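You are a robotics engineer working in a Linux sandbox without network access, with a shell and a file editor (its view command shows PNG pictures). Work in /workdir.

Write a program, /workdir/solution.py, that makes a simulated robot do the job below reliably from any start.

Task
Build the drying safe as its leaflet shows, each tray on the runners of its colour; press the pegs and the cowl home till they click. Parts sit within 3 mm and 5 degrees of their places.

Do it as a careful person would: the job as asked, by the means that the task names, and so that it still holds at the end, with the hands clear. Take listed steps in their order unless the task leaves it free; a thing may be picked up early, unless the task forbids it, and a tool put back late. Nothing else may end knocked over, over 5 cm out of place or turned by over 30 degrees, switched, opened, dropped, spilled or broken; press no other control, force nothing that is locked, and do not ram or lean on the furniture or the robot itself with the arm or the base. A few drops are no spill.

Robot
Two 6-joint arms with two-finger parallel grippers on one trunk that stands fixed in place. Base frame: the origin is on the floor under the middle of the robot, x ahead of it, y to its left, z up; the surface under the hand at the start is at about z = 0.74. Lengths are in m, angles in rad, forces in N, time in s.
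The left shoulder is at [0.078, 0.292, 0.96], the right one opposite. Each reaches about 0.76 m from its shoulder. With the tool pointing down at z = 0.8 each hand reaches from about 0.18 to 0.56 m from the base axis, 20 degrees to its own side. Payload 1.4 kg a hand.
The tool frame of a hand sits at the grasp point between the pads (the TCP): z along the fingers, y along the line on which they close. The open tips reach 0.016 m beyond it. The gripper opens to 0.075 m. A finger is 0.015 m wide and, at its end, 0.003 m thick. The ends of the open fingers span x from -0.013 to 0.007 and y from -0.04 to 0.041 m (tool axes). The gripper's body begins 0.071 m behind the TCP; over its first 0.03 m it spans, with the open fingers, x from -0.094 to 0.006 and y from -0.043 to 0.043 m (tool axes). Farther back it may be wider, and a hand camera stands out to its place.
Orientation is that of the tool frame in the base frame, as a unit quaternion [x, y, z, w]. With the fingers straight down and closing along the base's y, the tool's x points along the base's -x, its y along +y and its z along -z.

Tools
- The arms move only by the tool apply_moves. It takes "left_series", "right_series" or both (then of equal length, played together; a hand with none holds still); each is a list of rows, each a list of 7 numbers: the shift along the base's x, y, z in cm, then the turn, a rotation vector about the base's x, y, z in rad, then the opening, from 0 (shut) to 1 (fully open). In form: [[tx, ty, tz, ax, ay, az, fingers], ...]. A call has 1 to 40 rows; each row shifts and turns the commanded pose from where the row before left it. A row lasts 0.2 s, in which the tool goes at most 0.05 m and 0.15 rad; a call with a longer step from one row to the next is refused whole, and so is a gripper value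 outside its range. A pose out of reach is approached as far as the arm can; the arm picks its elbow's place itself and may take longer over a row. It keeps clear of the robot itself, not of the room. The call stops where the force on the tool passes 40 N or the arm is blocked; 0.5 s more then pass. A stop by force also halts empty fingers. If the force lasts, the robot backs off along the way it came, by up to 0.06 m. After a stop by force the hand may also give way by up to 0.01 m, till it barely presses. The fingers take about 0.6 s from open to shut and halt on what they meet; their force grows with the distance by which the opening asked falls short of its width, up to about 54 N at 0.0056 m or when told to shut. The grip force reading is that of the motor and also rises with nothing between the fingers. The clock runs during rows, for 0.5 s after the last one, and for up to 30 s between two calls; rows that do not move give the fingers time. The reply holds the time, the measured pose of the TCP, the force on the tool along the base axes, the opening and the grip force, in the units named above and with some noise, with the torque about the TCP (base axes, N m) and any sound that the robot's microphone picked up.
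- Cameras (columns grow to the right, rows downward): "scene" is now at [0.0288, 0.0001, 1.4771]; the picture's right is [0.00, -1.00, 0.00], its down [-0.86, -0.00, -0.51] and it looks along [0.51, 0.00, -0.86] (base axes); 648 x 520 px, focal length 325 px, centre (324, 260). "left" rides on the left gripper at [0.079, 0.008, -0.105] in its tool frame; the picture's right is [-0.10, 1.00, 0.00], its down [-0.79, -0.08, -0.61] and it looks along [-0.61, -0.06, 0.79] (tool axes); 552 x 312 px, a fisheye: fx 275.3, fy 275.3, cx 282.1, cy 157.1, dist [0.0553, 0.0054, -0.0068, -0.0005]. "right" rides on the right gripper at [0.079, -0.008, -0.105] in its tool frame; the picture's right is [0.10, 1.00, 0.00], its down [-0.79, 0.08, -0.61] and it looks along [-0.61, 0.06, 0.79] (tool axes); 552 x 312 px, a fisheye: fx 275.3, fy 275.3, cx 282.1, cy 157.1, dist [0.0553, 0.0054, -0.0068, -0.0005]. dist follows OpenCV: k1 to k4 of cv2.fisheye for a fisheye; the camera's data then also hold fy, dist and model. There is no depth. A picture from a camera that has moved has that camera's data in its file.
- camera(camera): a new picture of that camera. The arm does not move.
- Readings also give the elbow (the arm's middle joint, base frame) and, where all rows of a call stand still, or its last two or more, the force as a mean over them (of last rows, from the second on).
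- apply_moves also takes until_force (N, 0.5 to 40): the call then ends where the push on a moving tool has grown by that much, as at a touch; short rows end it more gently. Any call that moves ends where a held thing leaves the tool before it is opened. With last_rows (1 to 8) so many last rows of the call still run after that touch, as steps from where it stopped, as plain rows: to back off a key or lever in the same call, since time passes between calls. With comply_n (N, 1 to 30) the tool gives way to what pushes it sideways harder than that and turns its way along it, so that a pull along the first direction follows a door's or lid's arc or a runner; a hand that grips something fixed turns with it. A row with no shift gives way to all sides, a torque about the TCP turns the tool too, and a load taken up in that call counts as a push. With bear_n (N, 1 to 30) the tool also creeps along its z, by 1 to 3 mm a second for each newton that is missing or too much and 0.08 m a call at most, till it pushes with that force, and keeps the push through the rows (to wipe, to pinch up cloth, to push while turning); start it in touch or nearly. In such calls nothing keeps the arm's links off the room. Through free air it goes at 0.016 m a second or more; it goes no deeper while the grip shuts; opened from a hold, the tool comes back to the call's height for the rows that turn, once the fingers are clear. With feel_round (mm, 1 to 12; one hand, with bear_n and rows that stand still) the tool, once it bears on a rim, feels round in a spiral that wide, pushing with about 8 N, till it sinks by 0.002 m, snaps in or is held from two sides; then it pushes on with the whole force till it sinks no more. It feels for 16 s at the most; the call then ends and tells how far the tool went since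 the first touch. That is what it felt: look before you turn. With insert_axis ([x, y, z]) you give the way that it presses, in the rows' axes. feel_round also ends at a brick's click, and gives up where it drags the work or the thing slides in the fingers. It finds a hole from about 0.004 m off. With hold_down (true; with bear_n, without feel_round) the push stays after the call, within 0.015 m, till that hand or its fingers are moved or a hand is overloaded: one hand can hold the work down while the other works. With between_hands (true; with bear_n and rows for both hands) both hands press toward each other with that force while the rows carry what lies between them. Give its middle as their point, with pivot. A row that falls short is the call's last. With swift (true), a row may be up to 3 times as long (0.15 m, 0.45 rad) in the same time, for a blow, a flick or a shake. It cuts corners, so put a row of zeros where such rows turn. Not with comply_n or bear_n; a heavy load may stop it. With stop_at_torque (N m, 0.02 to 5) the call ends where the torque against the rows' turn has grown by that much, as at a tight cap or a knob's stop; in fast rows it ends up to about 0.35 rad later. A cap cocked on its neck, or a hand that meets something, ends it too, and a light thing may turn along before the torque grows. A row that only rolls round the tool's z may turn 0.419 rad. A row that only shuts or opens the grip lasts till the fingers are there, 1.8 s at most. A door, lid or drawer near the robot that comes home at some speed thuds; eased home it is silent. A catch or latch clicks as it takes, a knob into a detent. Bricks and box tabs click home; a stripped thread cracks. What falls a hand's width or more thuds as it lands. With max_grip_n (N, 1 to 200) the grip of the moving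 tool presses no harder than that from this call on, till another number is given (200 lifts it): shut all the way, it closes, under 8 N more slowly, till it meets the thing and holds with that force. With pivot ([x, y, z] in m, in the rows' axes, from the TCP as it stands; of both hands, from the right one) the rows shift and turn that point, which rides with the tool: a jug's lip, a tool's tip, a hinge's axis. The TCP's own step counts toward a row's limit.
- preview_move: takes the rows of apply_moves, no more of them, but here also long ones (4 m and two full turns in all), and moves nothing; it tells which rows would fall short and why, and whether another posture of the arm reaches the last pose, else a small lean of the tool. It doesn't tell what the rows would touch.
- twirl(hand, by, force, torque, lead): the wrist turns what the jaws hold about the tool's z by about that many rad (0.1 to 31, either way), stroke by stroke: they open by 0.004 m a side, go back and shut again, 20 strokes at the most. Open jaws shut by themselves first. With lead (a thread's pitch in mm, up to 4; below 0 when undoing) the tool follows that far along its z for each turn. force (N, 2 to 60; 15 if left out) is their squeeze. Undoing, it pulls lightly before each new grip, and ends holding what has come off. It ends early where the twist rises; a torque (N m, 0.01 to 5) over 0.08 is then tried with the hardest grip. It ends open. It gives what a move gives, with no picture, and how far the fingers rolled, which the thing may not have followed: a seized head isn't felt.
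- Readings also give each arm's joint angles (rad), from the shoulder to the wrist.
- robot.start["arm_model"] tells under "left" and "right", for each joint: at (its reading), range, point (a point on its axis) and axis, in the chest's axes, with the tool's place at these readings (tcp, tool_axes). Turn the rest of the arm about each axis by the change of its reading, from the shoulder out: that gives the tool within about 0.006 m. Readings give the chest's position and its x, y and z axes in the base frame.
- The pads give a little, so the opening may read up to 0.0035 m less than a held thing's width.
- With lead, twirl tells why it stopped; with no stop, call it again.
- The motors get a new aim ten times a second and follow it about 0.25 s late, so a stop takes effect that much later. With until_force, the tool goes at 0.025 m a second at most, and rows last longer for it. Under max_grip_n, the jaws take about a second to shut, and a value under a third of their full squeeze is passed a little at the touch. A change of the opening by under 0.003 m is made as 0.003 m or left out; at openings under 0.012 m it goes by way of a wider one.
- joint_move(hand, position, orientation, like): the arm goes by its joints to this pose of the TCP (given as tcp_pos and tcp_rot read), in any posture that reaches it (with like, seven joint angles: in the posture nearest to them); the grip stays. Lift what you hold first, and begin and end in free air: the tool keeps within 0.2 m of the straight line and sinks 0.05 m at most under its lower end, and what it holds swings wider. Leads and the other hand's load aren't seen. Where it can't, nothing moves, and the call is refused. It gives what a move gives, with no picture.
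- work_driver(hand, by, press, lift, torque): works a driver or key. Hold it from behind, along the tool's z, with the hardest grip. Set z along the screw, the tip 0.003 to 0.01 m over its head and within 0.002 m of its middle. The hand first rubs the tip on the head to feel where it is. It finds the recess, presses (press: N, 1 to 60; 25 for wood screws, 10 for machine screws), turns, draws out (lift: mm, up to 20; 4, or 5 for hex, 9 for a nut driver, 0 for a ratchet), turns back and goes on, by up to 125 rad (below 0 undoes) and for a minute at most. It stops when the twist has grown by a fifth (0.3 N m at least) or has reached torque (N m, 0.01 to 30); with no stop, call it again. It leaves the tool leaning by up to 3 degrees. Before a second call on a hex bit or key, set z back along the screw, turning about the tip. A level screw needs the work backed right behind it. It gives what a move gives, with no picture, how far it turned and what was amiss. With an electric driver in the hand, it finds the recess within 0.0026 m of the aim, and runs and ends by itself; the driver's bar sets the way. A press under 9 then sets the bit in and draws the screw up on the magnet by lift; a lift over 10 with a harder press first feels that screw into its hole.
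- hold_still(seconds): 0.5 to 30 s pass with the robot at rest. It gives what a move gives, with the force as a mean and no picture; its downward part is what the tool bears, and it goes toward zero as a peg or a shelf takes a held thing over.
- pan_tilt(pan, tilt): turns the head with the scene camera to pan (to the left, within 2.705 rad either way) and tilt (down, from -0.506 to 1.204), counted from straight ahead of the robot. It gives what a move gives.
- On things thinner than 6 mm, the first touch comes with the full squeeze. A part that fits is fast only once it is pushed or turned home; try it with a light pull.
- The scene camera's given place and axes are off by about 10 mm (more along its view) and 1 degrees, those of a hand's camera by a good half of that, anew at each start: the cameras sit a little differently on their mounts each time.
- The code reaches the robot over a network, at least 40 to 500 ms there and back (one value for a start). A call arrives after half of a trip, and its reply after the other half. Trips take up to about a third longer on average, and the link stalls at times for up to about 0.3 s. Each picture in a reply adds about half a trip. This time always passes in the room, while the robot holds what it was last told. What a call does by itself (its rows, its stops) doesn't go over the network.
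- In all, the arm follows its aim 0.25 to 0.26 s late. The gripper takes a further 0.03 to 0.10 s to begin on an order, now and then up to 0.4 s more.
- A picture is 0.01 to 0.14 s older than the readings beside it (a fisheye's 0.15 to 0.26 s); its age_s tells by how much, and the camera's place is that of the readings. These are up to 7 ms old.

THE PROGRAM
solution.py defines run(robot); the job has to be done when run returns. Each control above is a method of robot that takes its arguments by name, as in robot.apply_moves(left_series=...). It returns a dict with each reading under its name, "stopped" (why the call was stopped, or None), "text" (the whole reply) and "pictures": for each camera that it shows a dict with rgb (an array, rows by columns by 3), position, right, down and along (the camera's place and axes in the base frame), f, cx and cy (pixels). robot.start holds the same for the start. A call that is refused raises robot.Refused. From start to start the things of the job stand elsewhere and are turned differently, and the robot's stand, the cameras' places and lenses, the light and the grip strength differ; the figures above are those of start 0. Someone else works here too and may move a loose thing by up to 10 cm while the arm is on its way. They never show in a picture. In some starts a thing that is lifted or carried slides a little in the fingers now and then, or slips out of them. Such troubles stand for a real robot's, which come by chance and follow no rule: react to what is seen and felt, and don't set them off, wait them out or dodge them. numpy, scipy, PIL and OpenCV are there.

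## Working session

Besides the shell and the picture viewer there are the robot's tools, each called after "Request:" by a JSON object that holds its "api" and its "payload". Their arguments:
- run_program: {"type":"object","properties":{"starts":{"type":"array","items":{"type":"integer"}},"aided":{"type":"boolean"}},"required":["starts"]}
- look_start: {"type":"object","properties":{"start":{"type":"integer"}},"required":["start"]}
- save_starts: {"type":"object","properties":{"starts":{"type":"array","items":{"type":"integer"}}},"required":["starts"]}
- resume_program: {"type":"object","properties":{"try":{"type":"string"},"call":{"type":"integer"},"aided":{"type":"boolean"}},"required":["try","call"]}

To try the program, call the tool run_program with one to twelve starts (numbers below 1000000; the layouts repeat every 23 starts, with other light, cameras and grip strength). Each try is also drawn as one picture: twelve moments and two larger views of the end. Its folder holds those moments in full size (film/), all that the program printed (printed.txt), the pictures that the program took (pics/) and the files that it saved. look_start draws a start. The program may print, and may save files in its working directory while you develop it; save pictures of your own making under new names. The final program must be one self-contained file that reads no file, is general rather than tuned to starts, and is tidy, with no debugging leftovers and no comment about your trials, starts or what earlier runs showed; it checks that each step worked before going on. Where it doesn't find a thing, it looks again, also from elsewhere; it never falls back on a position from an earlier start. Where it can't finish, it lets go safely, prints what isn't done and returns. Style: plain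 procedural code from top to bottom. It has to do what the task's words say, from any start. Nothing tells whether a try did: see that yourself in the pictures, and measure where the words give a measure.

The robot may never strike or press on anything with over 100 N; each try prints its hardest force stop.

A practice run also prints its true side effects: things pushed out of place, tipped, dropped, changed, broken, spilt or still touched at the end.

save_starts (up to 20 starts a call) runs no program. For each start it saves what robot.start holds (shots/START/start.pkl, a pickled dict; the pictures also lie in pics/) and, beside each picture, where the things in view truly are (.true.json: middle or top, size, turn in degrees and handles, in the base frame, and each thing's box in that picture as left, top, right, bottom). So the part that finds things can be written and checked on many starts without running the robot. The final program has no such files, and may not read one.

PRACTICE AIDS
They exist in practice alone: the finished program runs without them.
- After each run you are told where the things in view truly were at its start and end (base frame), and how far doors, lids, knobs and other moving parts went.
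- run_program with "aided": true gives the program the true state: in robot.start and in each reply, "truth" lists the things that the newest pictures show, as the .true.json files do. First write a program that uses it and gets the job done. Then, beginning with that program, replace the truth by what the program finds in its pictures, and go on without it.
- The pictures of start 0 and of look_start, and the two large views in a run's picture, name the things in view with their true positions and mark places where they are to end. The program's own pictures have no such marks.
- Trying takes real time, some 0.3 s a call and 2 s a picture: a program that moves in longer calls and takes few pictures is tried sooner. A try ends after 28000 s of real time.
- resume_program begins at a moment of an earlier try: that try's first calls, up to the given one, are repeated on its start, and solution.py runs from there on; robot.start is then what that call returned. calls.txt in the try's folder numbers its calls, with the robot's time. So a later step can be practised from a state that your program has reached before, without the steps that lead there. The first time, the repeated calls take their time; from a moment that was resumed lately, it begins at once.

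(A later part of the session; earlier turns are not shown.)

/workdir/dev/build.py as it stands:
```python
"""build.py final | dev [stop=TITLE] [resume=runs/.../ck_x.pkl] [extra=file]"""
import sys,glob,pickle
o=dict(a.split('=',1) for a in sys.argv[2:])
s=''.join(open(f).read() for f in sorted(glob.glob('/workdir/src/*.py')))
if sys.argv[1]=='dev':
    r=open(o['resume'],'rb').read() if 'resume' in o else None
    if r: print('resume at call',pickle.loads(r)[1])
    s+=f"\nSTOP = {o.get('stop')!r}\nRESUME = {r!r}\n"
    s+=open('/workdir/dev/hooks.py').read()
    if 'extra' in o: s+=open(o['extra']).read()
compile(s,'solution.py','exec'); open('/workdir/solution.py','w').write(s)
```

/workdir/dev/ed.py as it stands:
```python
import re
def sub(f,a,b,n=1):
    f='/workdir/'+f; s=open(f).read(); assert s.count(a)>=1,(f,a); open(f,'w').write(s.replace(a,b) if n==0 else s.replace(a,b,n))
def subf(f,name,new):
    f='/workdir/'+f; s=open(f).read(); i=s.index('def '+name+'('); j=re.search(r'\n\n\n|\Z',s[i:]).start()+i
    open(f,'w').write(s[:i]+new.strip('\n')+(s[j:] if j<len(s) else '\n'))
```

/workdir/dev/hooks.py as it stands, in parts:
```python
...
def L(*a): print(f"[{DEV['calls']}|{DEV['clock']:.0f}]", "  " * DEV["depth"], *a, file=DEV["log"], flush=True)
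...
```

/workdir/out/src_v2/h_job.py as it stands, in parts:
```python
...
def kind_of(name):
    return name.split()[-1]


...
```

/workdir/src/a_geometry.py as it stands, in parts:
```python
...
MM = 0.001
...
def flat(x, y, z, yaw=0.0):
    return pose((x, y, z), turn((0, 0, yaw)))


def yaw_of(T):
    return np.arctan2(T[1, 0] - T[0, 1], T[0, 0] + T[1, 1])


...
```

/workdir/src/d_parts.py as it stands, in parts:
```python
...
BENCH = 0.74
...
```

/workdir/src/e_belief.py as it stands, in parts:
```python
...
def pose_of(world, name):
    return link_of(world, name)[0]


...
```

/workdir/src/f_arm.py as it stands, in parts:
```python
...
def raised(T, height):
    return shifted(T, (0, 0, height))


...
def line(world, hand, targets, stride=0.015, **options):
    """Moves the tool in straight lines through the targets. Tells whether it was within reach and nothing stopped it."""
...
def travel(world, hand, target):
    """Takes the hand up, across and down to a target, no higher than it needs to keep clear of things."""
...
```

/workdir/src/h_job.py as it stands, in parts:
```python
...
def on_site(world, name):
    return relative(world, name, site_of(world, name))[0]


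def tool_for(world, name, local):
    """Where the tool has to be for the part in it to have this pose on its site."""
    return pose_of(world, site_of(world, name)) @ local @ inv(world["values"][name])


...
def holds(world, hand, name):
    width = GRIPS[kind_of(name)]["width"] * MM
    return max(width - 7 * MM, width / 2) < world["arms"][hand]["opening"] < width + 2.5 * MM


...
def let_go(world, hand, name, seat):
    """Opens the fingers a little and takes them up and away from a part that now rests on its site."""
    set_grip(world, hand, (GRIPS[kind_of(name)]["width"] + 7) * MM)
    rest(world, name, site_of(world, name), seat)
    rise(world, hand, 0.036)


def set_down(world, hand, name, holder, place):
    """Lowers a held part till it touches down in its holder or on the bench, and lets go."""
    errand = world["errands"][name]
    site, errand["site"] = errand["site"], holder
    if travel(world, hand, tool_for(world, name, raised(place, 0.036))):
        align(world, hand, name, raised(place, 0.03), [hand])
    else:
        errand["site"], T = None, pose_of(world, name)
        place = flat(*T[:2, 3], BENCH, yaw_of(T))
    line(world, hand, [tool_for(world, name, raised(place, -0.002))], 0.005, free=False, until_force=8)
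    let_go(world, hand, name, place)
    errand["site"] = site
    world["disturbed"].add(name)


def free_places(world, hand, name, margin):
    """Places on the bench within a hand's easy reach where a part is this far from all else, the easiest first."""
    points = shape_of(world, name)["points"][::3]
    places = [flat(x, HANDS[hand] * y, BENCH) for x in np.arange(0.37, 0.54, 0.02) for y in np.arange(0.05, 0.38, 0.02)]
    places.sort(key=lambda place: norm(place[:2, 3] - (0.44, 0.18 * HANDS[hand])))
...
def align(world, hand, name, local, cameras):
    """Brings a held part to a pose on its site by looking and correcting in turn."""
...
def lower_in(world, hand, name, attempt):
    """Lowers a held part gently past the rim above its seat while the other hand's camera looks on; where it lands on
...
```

Request:
{"api": "run_program", "payload": {"starts": [2,3,5,6], "aided": true}}

```text
start 2: the program ran to its end; ended at 1426 s after 863 calls; force stops 0; side effects: none; picture: runs/037_start2/film.png
truly, at the start (base frame, m): mesh screen middle [0.53, -0.216, 0.799], turned 16.0 degrees; mesh screen middle [0.54, -0.251, 0.799], turned 16.0 degrees; mesh screen middle [0.55, -0.285, 0.799], turned 16.0 degrees; mesh screen middle [0.56, -0.32, 0.799], turned 16.0 degrees; root drying tray middle [0.518, 0.147, 0.751], turned -93.0 degrees; leaf drying tray middle [0.326, 0.3, 0.751], turned -94.0 degrees; flower drying tray middle [0.349, 0.096, 0.751], turned -97.0 degrees; safe roof middle [0.377, -0.258, 0.757], turned -90.0 degrees; roof peg middle [0.495, 0.352, 0.76], turned -122.0 degrees; roof peg middle [0.47, 0.311, 0.76], turned -122.0 degrees; vent cowl middle [0.689, 0.18, 0.755], turned -64.0 degrees; peg block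 middle [0.482, 0.331, 0.751], turned -122.0 degrees; top board middle [0.537, -0.62, 0.76], turned 0.0 degrees; screen stand middle [0.545, -0.268, 0.758], turned -74.0 degrees; corrugated card middle [0.537, -0.706, 0.756], turned 0.0 degrees
truly, at the end (base frame, m): mesh screen middle [0.528, -0.116, 0.803], turned 0.0 degrees; mesh screen middle [0.461, -0.049, 0.803], turned 90.0 degrees; root drying tray middle [0.528, -0.05, 0.775], turned -90.0 degrees; leaf drying tray middle [0.528, -0.05, 0.805], turned -90.0 degrees; flower drying tray middle [0.528, -0.049, 0.835], turned -90.0 degrees; safe roof middle [0.527, -0.05, 0.871], turned -90.0 degrees; roof peg middle [0.46, -0.118, 0.86], turned -163.0 degrees; roof peg middle [0.594, 0.017, 0.86], turned -138.0 degrees; vent cowl middle [0.527, -0.05, 0.893], turned -73.0 degrees; peg block middle [0.484, 0.332, 0.751], turned -120.0 degrees; hopper lid middle [0.412, 0.515, 0.749], turned -90.0 degrees; mill crank middle [0.347, 0.613, 0.753], turned -82.0 degrees; spacer ring middle [0.512, 0.505, 0.744], turned -90.0 degrees; screen stand middle [0.546, -0.269, 0.758], turned -74.0 degrees; ring burr middle [0.462, 0.595, 0.748], turned -90.0 degrees; burr spindle middle [0.572, 0.585, 0.794], turned -90.0 degrees
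Not done: []

start 3: the program ran to its end; ended at 1110 s after 725 calls; force stops 0; side effects: none; picture: runs/037_start3/film.png
truly, at the start (base frame, m): mesh screen middle [0.561, -0.213, 0.799], turned -8.0 degrees; mesh screen middle [0.555, -0.249, 0.799], turned -8.0 degrees; mesh screen middle [0.55, -0.284, 0.799], turned -8.0 degrees; mesh screen middle [0.545, -0.32, 0.799], turned -8.0 degrees; root drying tray middle [0.551, 0.146, 0.751], turned -115.0 degrees; leaf drying tray middle [0.346, 0.312, 0.751], turned -96.0 degrees; flower drying tray middle [0.336, 0.067, 0.751], turned -84.0 degrees; safe roof middle [0.37, -0.238, 0.757], turned -96.0 degrees; roof peg middle [0.465, 0.326, 0.76], turned -89.0 degrees; roof peg middle [0.466, 0.278, 0.76], turned -89.0 degrees; vent cowl middle [0.695, 0.27, 0.755], turned -71.0 degrees; peg block middle [0.465, 0.302, 0.751], turned -89.0 degrees; top board middle [0.537, -0.62, 0.76], turned 0.0 degrees; screen stand middle [0.553, -0.266, 0.758], turned -98.0 degrees; hopper lid middle [0.412, 0.515, 0.749], turned -90.0 degrees; corrugated card middle [0.537, -0.706, 0.756], turned 0.0 degrees
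truly, at the end (base frame, m): mesh screen middle [0.528, 0.016, 0.803], turned 0.0 degrees; mesh screen middle [0.593, -0.05, 0.803], turned 90.0 degrees; mesh screen middle [0.526, -0.116, 0.804], turned 0.0 degrees; mesh screen middle [0.461, -0.05, 0.803], turned 90.0 degrees; root drying tray middle [0.528, -0.049, 0.775], turned -90.0 degrees; leaf drying tray middle [0.528, -0.051, 0.805], turned -90.0 degrees; flower drying tray middle [0.528, -0.05, 0.835], turned -90.0 degrees; safe roof middle [0.526, -0.05, 0.871], turned -90.0 degrees; roof peg middle [0.473, 0.326, 0.76], turned -86.0 degrees; roof peg middle [0.509, 0.304, 0.748], turned 29.0 degrees; vent cowl middle [0.695, 0.27, 0.755], turned -71.0 degrees; hopper lid middle [0.412, 0.515, 0.749], turned -90.0 degrees; peg block middle [0.475, 0.302, 0.751], turned -86.0 degrees; mill crank middle [0.347, 0.613, 0.753], turned -82.0 degrees; spacer ring middle [0.512, 0.505, 0.744], turned -90.0 degrees; screen stand middle [0.552, -0.267, 0.758], turned -99.0 degrees
Not done: ['back peg', 'front peg', 'cowl']

start 5: the program ran to its end; ended at 1268 s after 810 calls; force stops 0; side effects: none; picture: runs/037_start5/film.png
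truly, at the start (base frame, m): mesh screen middle [0.54, -0.192, 0.799], turned 2.0 degrees; mesh screen middle [0.542, -0.228, 0.799], turned 2.0 degrees; mesh screen middle [0.543, -0.264, 0.799], turned 2.0 degrees; mesh screen middle [0.544, -0.3, 0.799], turned 2.0 degrees; root drying tray middle [0.537, 0.136, 0.751], turned -96.0 degrees; leaf drying tray middle [0.379, 0.266, 0.751], turned -96.0 degrees; flower drying tray middle [0.346, 0.066, 0.751], turned -83.0 degrees; safe roof middle [0.364, -0.276, 0.757], turned -105.0 degrees; roof peg middle [0.493, 0.341, 0.76], turned -93.0 degrees; roof peg middle [0.491, 0.293, 0.76], turned -93.0 degrees; vent cowl middle [0.652, 0.263, 0.755], turned -104.0 degrees; hopper lid middle [0.412, 0.515, 0.749], turned -90.0 degrees; mill crank middle [0.347, 0.613, 0.753], turned -82.0 degrees; ring burr middle [0.462, 0.595, 0.748], turned -90.0 degrees; spacer ring middle [0.512, 0.505, 0.744], turned -90.0 degrees; peg block middle [0.492, 0.317, 0.751], turned -93.0 degrees
truly, at the end (base frame, m): mesh screen middle [0.527, -0.116, 0.803], turned 0.0 degrees; mesh screen middle [0.461, -0.051, 0.803], turned 90.0 degrees; root drying tray middle [0.528, -0.051, 0.775], turned -90.0 degrees; leaf drying tray middle [0.528, -0.051, 0.805], turned -90.0 degrees; flower drying tray middle [0.528, -0.05, 0.835], turned -90.0 degrees; safe roof middle [0.526, -0.049, 0.871], turned -90.0 degrees; roof peg middle [0.46, -0.118, 0.86], turned -130.0 degrees; roof peg middle [0.595, 0.017, 0.86], turned -109.0 degrees; vent cowl middle [0.526, -0.049, 0.893], turned -125.0 degrees; hopper lid middle [0.412, 0.515, 0.749], turned -90.0 degrees; peg block middle [0.494, 0.316, 0.751], turned -93.0 degrees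; spacer ring middle [0.512, 0.505, 0.744], turned -90.0 degrees; mill crank middle [0.347, 0.613, 0.753], turned -82.0 degrees; screen stand middle [0.542, -0.247, 0.758], turned -88.0 degrees; ring burr middle [0.462, 0.595, 0.748], turned -90.0 degrees; burr spindle middle [0.572, 0.585, 0.794], turned -90.0 degrees
Not done: []

start 6: the program ran to its end; ended at 1043 s after 605 calls; force stops 0; side effects: none; picture: runs/037_start6/film.png
truly, at the start (base frame, m): mesh screen middle [0.542, -0.272, 0.799], turned 13.0 degrees; mesh screen middle [0.55, -0.307, 0.799], turned 13.0 degrees; mesh screen middle [0.558, -0.342, 0.799], turned 13.0 degrees; mesh screen middle [0.566, -0.378, 0.799], turned 13.0 degrees; root drying tray middle [0.546, 0.155, 0.751], turned -82.0 degrees; leaf drying tray middle [0.373, 0.33, 0.751], turned -103.0 degrees; flower drying tray middle [0.35, 0.158, 0.751], turned -74.0 degrees; safe roof middle [0.382, -0.237, 0.757], turned -90.0 degrees; roof peg middle [0.504, 0.312, 0.76], turned -93.0 degrees; roof peg middle [0.502, 0.264, 0.76], turned -93.0 degrees; vent cowl middle [0.62, 0.282, 0.755], turned -65.0 degrees; hopper lid middle [0.412, 0.515, 0.749], turned -90.0 degrees; mill crank middle [0.347, 0.613, 0.753], turned -82.0 degrees; ring burr middle [0.462, 0.595, 0.748], turned -90.0 degrees; spacer ring middle [0.512, 0.505, 0.744], turned -90.0 degrees; screen stand middle [0.554, -0.325, 0.758], turned -77.0 degrees
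truly, at the end (base frame, m): mesh screen middle [0.527, -0.116, 0.804], turned 0.0 degrees; mesh screen middle [0.461, -0.049, 0.803], turned 90.0 degrees; root drying tray middle [0.528, -0.05, 0.775], turned -90.0 degrees; leaf drying tray middle [0.528, -0.05, 0.805], turned -90.0 degrees; flower drying tray middle [0.528, -0.049, 0.835], turned -90.0 degrees; safe roof middle [0.528, -0.05, 0.871], turned -90.0 degrees; roof peg middle [0.459, -0.118, 0.86], turned -122.0 degrees; roof peg middle [0.595, 0.017, 0.86], turned -105.0 degrees; vent cowl middle [0.528, -0.05, 0.893], turned -85.0 degrees; hopper lid middle [0.412, 0.515, 0.749], turned -90.0 degrees; peg block middle [0.506, 0.289, 0.751], turned -93.0 degrees; screen stand middle [0.554, -0.325, 0.758], turned -78.0 degrees; spacer ring middle [0.512, 0.505, 0.744], turned -90.0 degrees; mill crank middle [0.347, 0.613, 0.753], turned -82.0 degrees; ring burr middle [0.462, 0.595, 0.748], turned -90.0 degrees; burr spindle middle [0.572, 0.585, 0.794], turned -90.0 degrees
Not done: []
```

```bash
cd /workdir; python dev/sm.py 037 | cut -c1-110 | grep -v "tray\|survey"; sed -n '/STEP back peg/,$p' runs/037_start3/log.txt | grep -A44 "put_back" | grep -v "set_grip\|NO q0.[012]" | cut -c1-150 | head -40
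```

```text
== 037_start2
left screen  135+98  p43/43 take2 al3 ins2 spot2 [-1.1 66.1 14.2 -1. -0. 0.2]
right screen 233+97  p35/35 take2 al3 no2 ins2 spot2 [ 0. -66. 14.5 -0.7 0.1 -0.3]
back screen  330+81  p79/79 take2 al3 no3 ins2 spot2 [66.4 0.4 14.3 -0.2 0.1 89.7]
front screen 411+102 p35/35 take2 al3 no3 ins2 spot2 [-65.5 0.2 14.2 -0.6 -0.1 90.1]
roof         513+86  p30/30/30 take3 al3 no1 STOP1 travF1 lose1 ins3 spot4 ['stopped in row 5 (right hand): th
back peg     599+76  p42/42 take2 al3 no6 ins2 spot2 push24 [ 67.8 66.8 2.6 0.1 0.3 -17.1]
front peg    675+84  p42/42 take2 al3 no2 ins2 spot2 push12 [-67.8 -68.2 2.6 0. 0.1 -28. ]
cowl         759+104 p42/42 take2 al3 no52 ins2 spot2 push27 [ -0.4 -0.2 28.1 0. 0.1 -22.3]
== 037_start3
left screen  151+87  p43/43 take2 al3 no1 ins2 spot2 [ 0. 66.4 14. -0.6 0.4 -0. ]
right screen 238+86  p35/35 take2 al3 no2 ins2 spot2 [ -0.4 -66.4 14.1 -0.2 -0. 0.1]
back screen  324+101 p79/79 take2 al4 no8 ins2 spot2 [66.4 0. 13.8 0.3 -0. 90.3]
front screen 425+94  p35/35 take2 al3 no6 ins2 spot2 [-66. -0.1 14.4 -0.3 -0.1 89.9]
roof         519+67  p30/30 take2 al3 ins2 spot2 [ -0.6 -0.2 114.5 -0.1 -0. 0.1]
back peg     586+139 p42/42/42/42/42/42/42/42/42 take9 al2 no32 STOP1 lineF1 spot9 ['"stopped in row 7 (left h
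== 037_start5
left screen  136+86  p43/43 take2 al3 no1 ins2 spot2 [ 0.3 66.2 14.4 -0.5 -0. 0.1]
right screen 222+100 p35/35 take2 al3 no2 ins2 spot2 [ -0.5 -66.5 14.2 -0.5 0.1 0.2]
back screen  322+117 p75/75/70/70 take4 al4 no8 ins2 spot4 [66.2 0.3 14.2 0. -0. 90. ]
front screen 439+96  p35/35 take2 al3 no7 ins2 spot2 [-66.3 -0.6 14.8 -0.3 -0.3 89.9]
roof         535+63  p30/30 take2 al3 no1 ins2 spot2 [ 0.5 0.4 114.5 -0.2 -0.1 0.1]
back peg     598+65  p42/42 take2 al3 no3 ins2 spot2 push12 [ 67.3 67.1 2.3 0.1 0.3 -16.4]
front peg    663+73  p42/42 take2 al3 no3 ins2 spot2 push16 [-67.3 -67.9 4.1 -0.2 -0.2 -27.7]
cowl         736+74  p42/42 take2 al3 no52 ins2 spot2 push24 [ -0.2 -0.3 28.5 -0.2 -0.1 -22. ]
== 037_start6
left screen  130+54  p43 al2 alF1 spot1 [-0.4 65.8 14. -0.5 0. -0.1]
right screen 184+32  p35 no1 spot1 [ -0.6 -66.6 14.5 -0.6 -0.1 0.1]
back screen  216+48  p79 no2 spot1 [66.1 -0. 14.3 -0. -0.4 90.4]
front screen 264+45  p35 no1 spot1 [-65.5 0.8 13.9 -0.2 -0.3 90.1]
roof         309+63  p30/30 take2 al2 ins2 spot1 [ 0.2 0.3 114.5 -0.3 0. 0. ]
back peg     372+75  p42/42 take2 al3 no4 ins2 spot2 push20 [ 68.1 67.1 2.4 -0. -0.3 -16.4]
front peg    447+65  p42/42 take2 al3 no4 ins2 spot2 push16 [-68. -67.9 3. 0. 0. -27.4]
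cowl         512+93  p42/42 take2 al3 no52 ins2 spot2 push33 ['stopped in row 13 (left hand): the arm was bloc
[623|962]  put_back left 1. peg
[624|967]    move r  [ 312. -366.  996.] by [-244.7 -292.3   59.1] err [-1.   1.9 -3.   0.1  0.1  0.4] F [ 1.9 -0.4  0.2] op75.1
[624|967]    set_down left 1. peg block
[625|974]      move l  [459. 278. 809.] by [-128.1  258.5  -82.7] err [-3.2 -1.4  0.1 -0.1  0.1  0. ] F [-0.2 -0.1  0.5] op14.2
[625|974]      align
[626|975]        move l  [460. 279. 803.] by [ 3.5  1.8 -6. ] err [ 0.1  0.3  0.8 -0.2 -0.   0.1] F [-0.3 -0.1  0.5] op14.2
[627|975]        see l block OK q0.66 e7.0 chi4 [ 0.5  1.2 -0.2  0.1 -0.   0.8] sd [0.8 0.1 0.5 0.3 0.3 0.5]
[627|975]        see l 1. peg OK q0.74 e5.3 chi14 [ 2.3  0.  -0.4 -0.  -2.9  0. ] sd [ 2.   0.1  0.8  0.4  0.8 22.1]
[627|975]        =observe True 1. peg [ -0.2 -25.   32.9  -0.1  -0.2  -4.7] sd [0.63, 0.16, 0.39, 0.23, 0.28, 0.98]
[628|977]        move l  [460. 280. 803.] by [ 0.2  0.9 -0.9] err [-0.3  0.1 -1.3 -0.  -0.1 -0.1] F [-1.1 -0.2  0.2] op14.2
[629|977]        see l block OK q0.67 e7.2 chi2 [ 0.5  0.2 -0.2  0.3 -0.2  0.6] sd [0.8 0.1 0.5 0.3 0.3 0.5]
[629|977]        see l 1. peg OK q0.74 e5.3 chi20 [ 1.3 -0.   0.1 -0.2 -3.7  0. ] sd [ 2.   0.1  0.8  0.4  0.8 22.1]
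[629|977]        =observe True 1. peg [ -0.4 -24.   30.8  -0.1  -0.3  -4.7] sd [0.53, 0.14, 0.32, 0.2, 0.26, 0.98]
[629|977]      =align True [-0.4  0.  -1.2 -0.1 -0.3 -0.2] 0.6
[630|979]      TEXT ["stopped in row 7 (left hand): the force on the tool changed by as much as was asked; the commanded pose now lies on the row's li
[630|979]      move l STOPPED [460. 280. 771.] by [  0.4  -0.2 -31. ] err [ 8.6 -1.6 21.7 -0.2 -2.6 -0.4] F [ 1.2 -0.1 -0.8] op14.2
[630|979]      line FAILED
[630|979]      let_go left 1. peg
[632|983]        move l  [469. 278. 829.] by [ 0.2  0.1 36.3] err [-1.3  1.8  0.7  0.   0.3  0.1] F [-0.3  1.3 -1.7] op23.2
[632|983]  find block
[633|985]    move l  [418. 295. 816.] by [-49.3  15.3 -14.1] err [ 0.8  1.2  0.1  0.1 -0.2 -0.1] F [-0.5  0.1 -0.2] op23.2
[634|985]    recognise block
[634|985]      spot left block [(0.84, 457.0, 294.0, 0), (0.71, 472.0, 324.0, -85), (0.69, 487.0, 297.0, -15)]
[634|985]      see l block OK q0.55 e5.9 chi19 [ 2.7  0.  -0.   0.1  0.   1.8] sd [1.  0.2 0.7 0.4 0.4 0.6]
[634|985]      see l block OK q0.56 e6.0 chi3 [17.7  3.1 -0.   0.1 -0.   2.5] sd [1.  0.2 0.7 0.4 0.4 0.6]
[634|985]      see l block NO q0.35 e0.0 chi6 [ 2.  23.9  1.   0.3  0.   3. ] sd [0.4 1.4 1.  0.8 0.7 0.5]
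[634|985]      see l block OK q0.56 e6.0 chi14 [-11.9  -3.1  -0.    0.1  -0.   17.6] sd [1.1 0.3 0.7 0.4 0.4 0.6]
[634|985]    =recognise True
[634|985]  =find True
[634|985]  plan left 1. peg (array([-9. ,  0. , 38.5]), 'pitch', 42, 'yaw', 0)
[634|985]  take left 1. peg
[636|989]    move l  [462. 279. 820.] by [ 42.1 -17.3   3.2] err [ 0.1 -0.  -0.5  0.3  0.3 -0.4] F [0.  1.7 0.2] op34.2
[637|989]    see l block OK q0.48 e4.5 chi13 [ 1.7 -1.7 -0.6  0.3 -0.1  1.2] sd [0.8 0.2 0.6 0.3 0.4 0.5]
[638|991]    move l  [463. 278. 797.] by [  0.6  -1.7 -22.9] err [ 0.  -0.3 -0.2  0.2  0.1 -0.2] F [-1.2 -0.4  0.5] op34.2
[639|991]    see l block OK q0.49 e4.8 chi4 [ 0.7 -0.1 -0.5  0.3  0.1  0.9] sd [0.8 0.2 0.5 0.3 0.3 0.5]
[639|991]    see l 1. peg NO q0.32 e0.0 chi85 [-2.4 -3.9  2.1  0.  14.9  0. ] sd [ 3.4  0.6  1.1  1.2  1.8 22.1]
[640|993]    move l  [463. 278. 774.] by [ -0.1   0.2 -22.3] err [-0.5  0.6  0.1  0.1  0.1  0.2] F [ 1.  -0.7  0.2] op34.2
[641|993]    see l block OK q0.44 e3.7 chi7 [ 1.   0.9 -0.3  0.4 -0.1  1.3] sd [0.8 0.1 0.4 0.2 0.4 0.6]
[641|993]    see l 1. peg NO q0.40 e0.0 chi87 [-2.5  5.9  3.7  2.  10.4  0. ] sd [ 2.8  0.4  0.8  0.9  1.2 22.1]
[642|995]    move l  [463. 279. 774.] by [ 0.6  0.3 -0.2] err [-0.7 -0.3  0.1 -0.   0.2  0.1] F [ 0.4  0.2 -0.4] op34.2
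```

```bash
cd /workdir; export OMP_NUM_THREADS=1; python - <<'E'
import sys; sys.path.insert(0,'dev')
from ed import *
subf('src/h_job.py','set_down','''def set_down(world, hand, name, holder, place):
    """Lowers a held part till it touches down in its holder or on the bench, and lets go. Where it lands on a rim, it is
    lifted and tried a little nearer or farther."""
    errand = world["errands"][name]
    site, errand["site"] = errand["site"], holder
    for x in (0, 1.5, -1.5, 3, -3):
        if travel(world, hand, tool_for(world, name, raised(place, 0.036))):
            aim = place @ flat(x * MM, 0, 0)
            align(world, hand, name, raised(aim, 0.03), [hand])
        else:
            errand["site"], T = None, pose_of(world, name)
            aim = place = flat(*T[:2, 3], BENCH, yaw_of(T))
        line(world, hand, [tool_for(world, name, raised(aim, -0.002))], 0.005, free=False, until_force=8)
        if on_site(world, name)[2, 3] < place[2, 3] + 0.008 or not holds(world, hand, name):
            break
    let_go(world, hand, name, place)
    errand["site"] = site
    world["disturbed"].add(name)
''')
E
ls runs/037_start3/*.pkl; cat > dev/x5.py <<'E'

# put each peg back four times before fitting it
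_insert = insert
COUNT = {}
def insert(world, hand, name, attempt):
    if kind_of(name) == "peg" and attempt < 6:
        L("FAULT insert fails")
        if attempt % 3 == 2: lower_in(world, hand, name, 0)
        return False
    return _insert(world, hand, name, attempt)
E
python dev/build.py dev resume=runs/037_start3/ck_back_peg.pkl extra=dev/x5.py
```

```text
runs/037_start3/ck_back_peg.pkl
runs/037_start3/ck_back_screen.pkl
runs/037_start3/ck_end.pkl
runs/037_start3/ck_flower_tray.pkl
runs/037_start3/ck_front_screen.pkl
runs/037_start3/ck_leaf_tray.pkl
runs/037_start3/ck_left_screen.pkl
runs/037_start3/ck_right_screen.pkl
runs/037_start3/ck_roof.pkl
runs/037_start3/ck_root_tray.pkl
runs/037_start3/ck_survey.pkl
runs/037_start3/views.pkl
resume at call 586
```

Request:
{"api": "resume_program", "payload": {"try": "runs/037_start3", "call": 586, "aided": true}}

```text
start 3: the program ran to its end; ended at 1382 s after 262 calls; force stops 0; side effects: none; picture: runs/038_start3/film.png
truly, at the start (base frame, m): mesh screen middle [0.561, -0.213, 0.799], turned -8.0 degrees; mesh screen middle [0.555, -0.249, 0.799], turned -8.0 degrees; mesh screen middle [0.55, -0.284, 0.799], turned -8.0 degrees; mesh screen middle [0.545, -0.32, 0.799], turned -8.0 degrees; root drying tray middle [0.551, 0.146, 0.751], turned -115.0 degrees; leaf drying tray middle [0.346, 0.312, 0.751], turned -96.0 degrees; flower drying tray middle [0.336, 0.067, 0.751], turned -84.0 degrees; safe roof middle [0.37, -0.238, 0.757], turned -96.0 degrees; roof peg middle [0.465, 0.326, 0.76], turned -89.0 degrees; roof peg middle [0.466, 0.278, 0.76], turned -89.0 degrees; vent cowl middle [0.695, 0.27, 0.755], turned -71.0 degrees; peg block middle [0.465, 0.302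, 0.751], turned -89.0 degrees; top board middle [0.537, -0.62, 0.76], turned 0.0 degrees; screen stand middle [0.553, -0.266, 0.758], turned -98.0 degrees; hopper lid middle [0.412, 0.515, 0.749], turned -90.0 degrees; corrugated card middle [0.537, -0.706, 0.756], turned 0.0 degrees
truly, at the end (base frame, m): mesh screen middle [0.526, -0.116, 0.804], turned 0.0 degrees; mesh screen middle [0.461, -0.05, 0.803], turned 90.0 degrees; root drying tray middle [0.528, -0.049, 0.775], turned -90.0 degrees; leaf drying tray middle [0.528, -0.051, 0.805], turned -90.0 degrees; flower drying tray middle [0.528, -0.05, 0.835], turned -90.0 degrees; safe roof middle [0.526, -0.05, 0.871], turned -90.0 degrees; roof peg middle [0.459, -0.118, 0.86], turned -112.0 degrees; roof peg middle [0.594, 0.017, 0.86], turned -91.0 degrees; vent cowl middle [0.526, -0.05, 0.893], turned -91.0 degrees; peg block middle [0.47, 0.304, 0.751], turned -87.0 degrees; hopper lid middle [0.412, 0.515, 0.749], turned -90.0 degrees; mill crank middle [0.347, 0.613, 0.753], turned -82.0 degrees; spacer ring middle [0.512, 0.505, 0.744], turned -90.0 degrees; screen stand middle [0.552, -0.267, 0.758], turned -99.0 degrees; ring burr middle [0.462, 0.595, 0.748], turned -90.0 degrees; burr spindle middle [0.572, 0.585, 0.794], turned -90.0 degrees
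Not done: []
```

```bash
cd /workdir; export OMP_NUM_THREADS=1; grep -c "line FAILED" runs/038_start3/log.txt; rm -rf out/src_v6b; cp -r src out/src_v6b; python dev/build.py dev
```

```text
0
```

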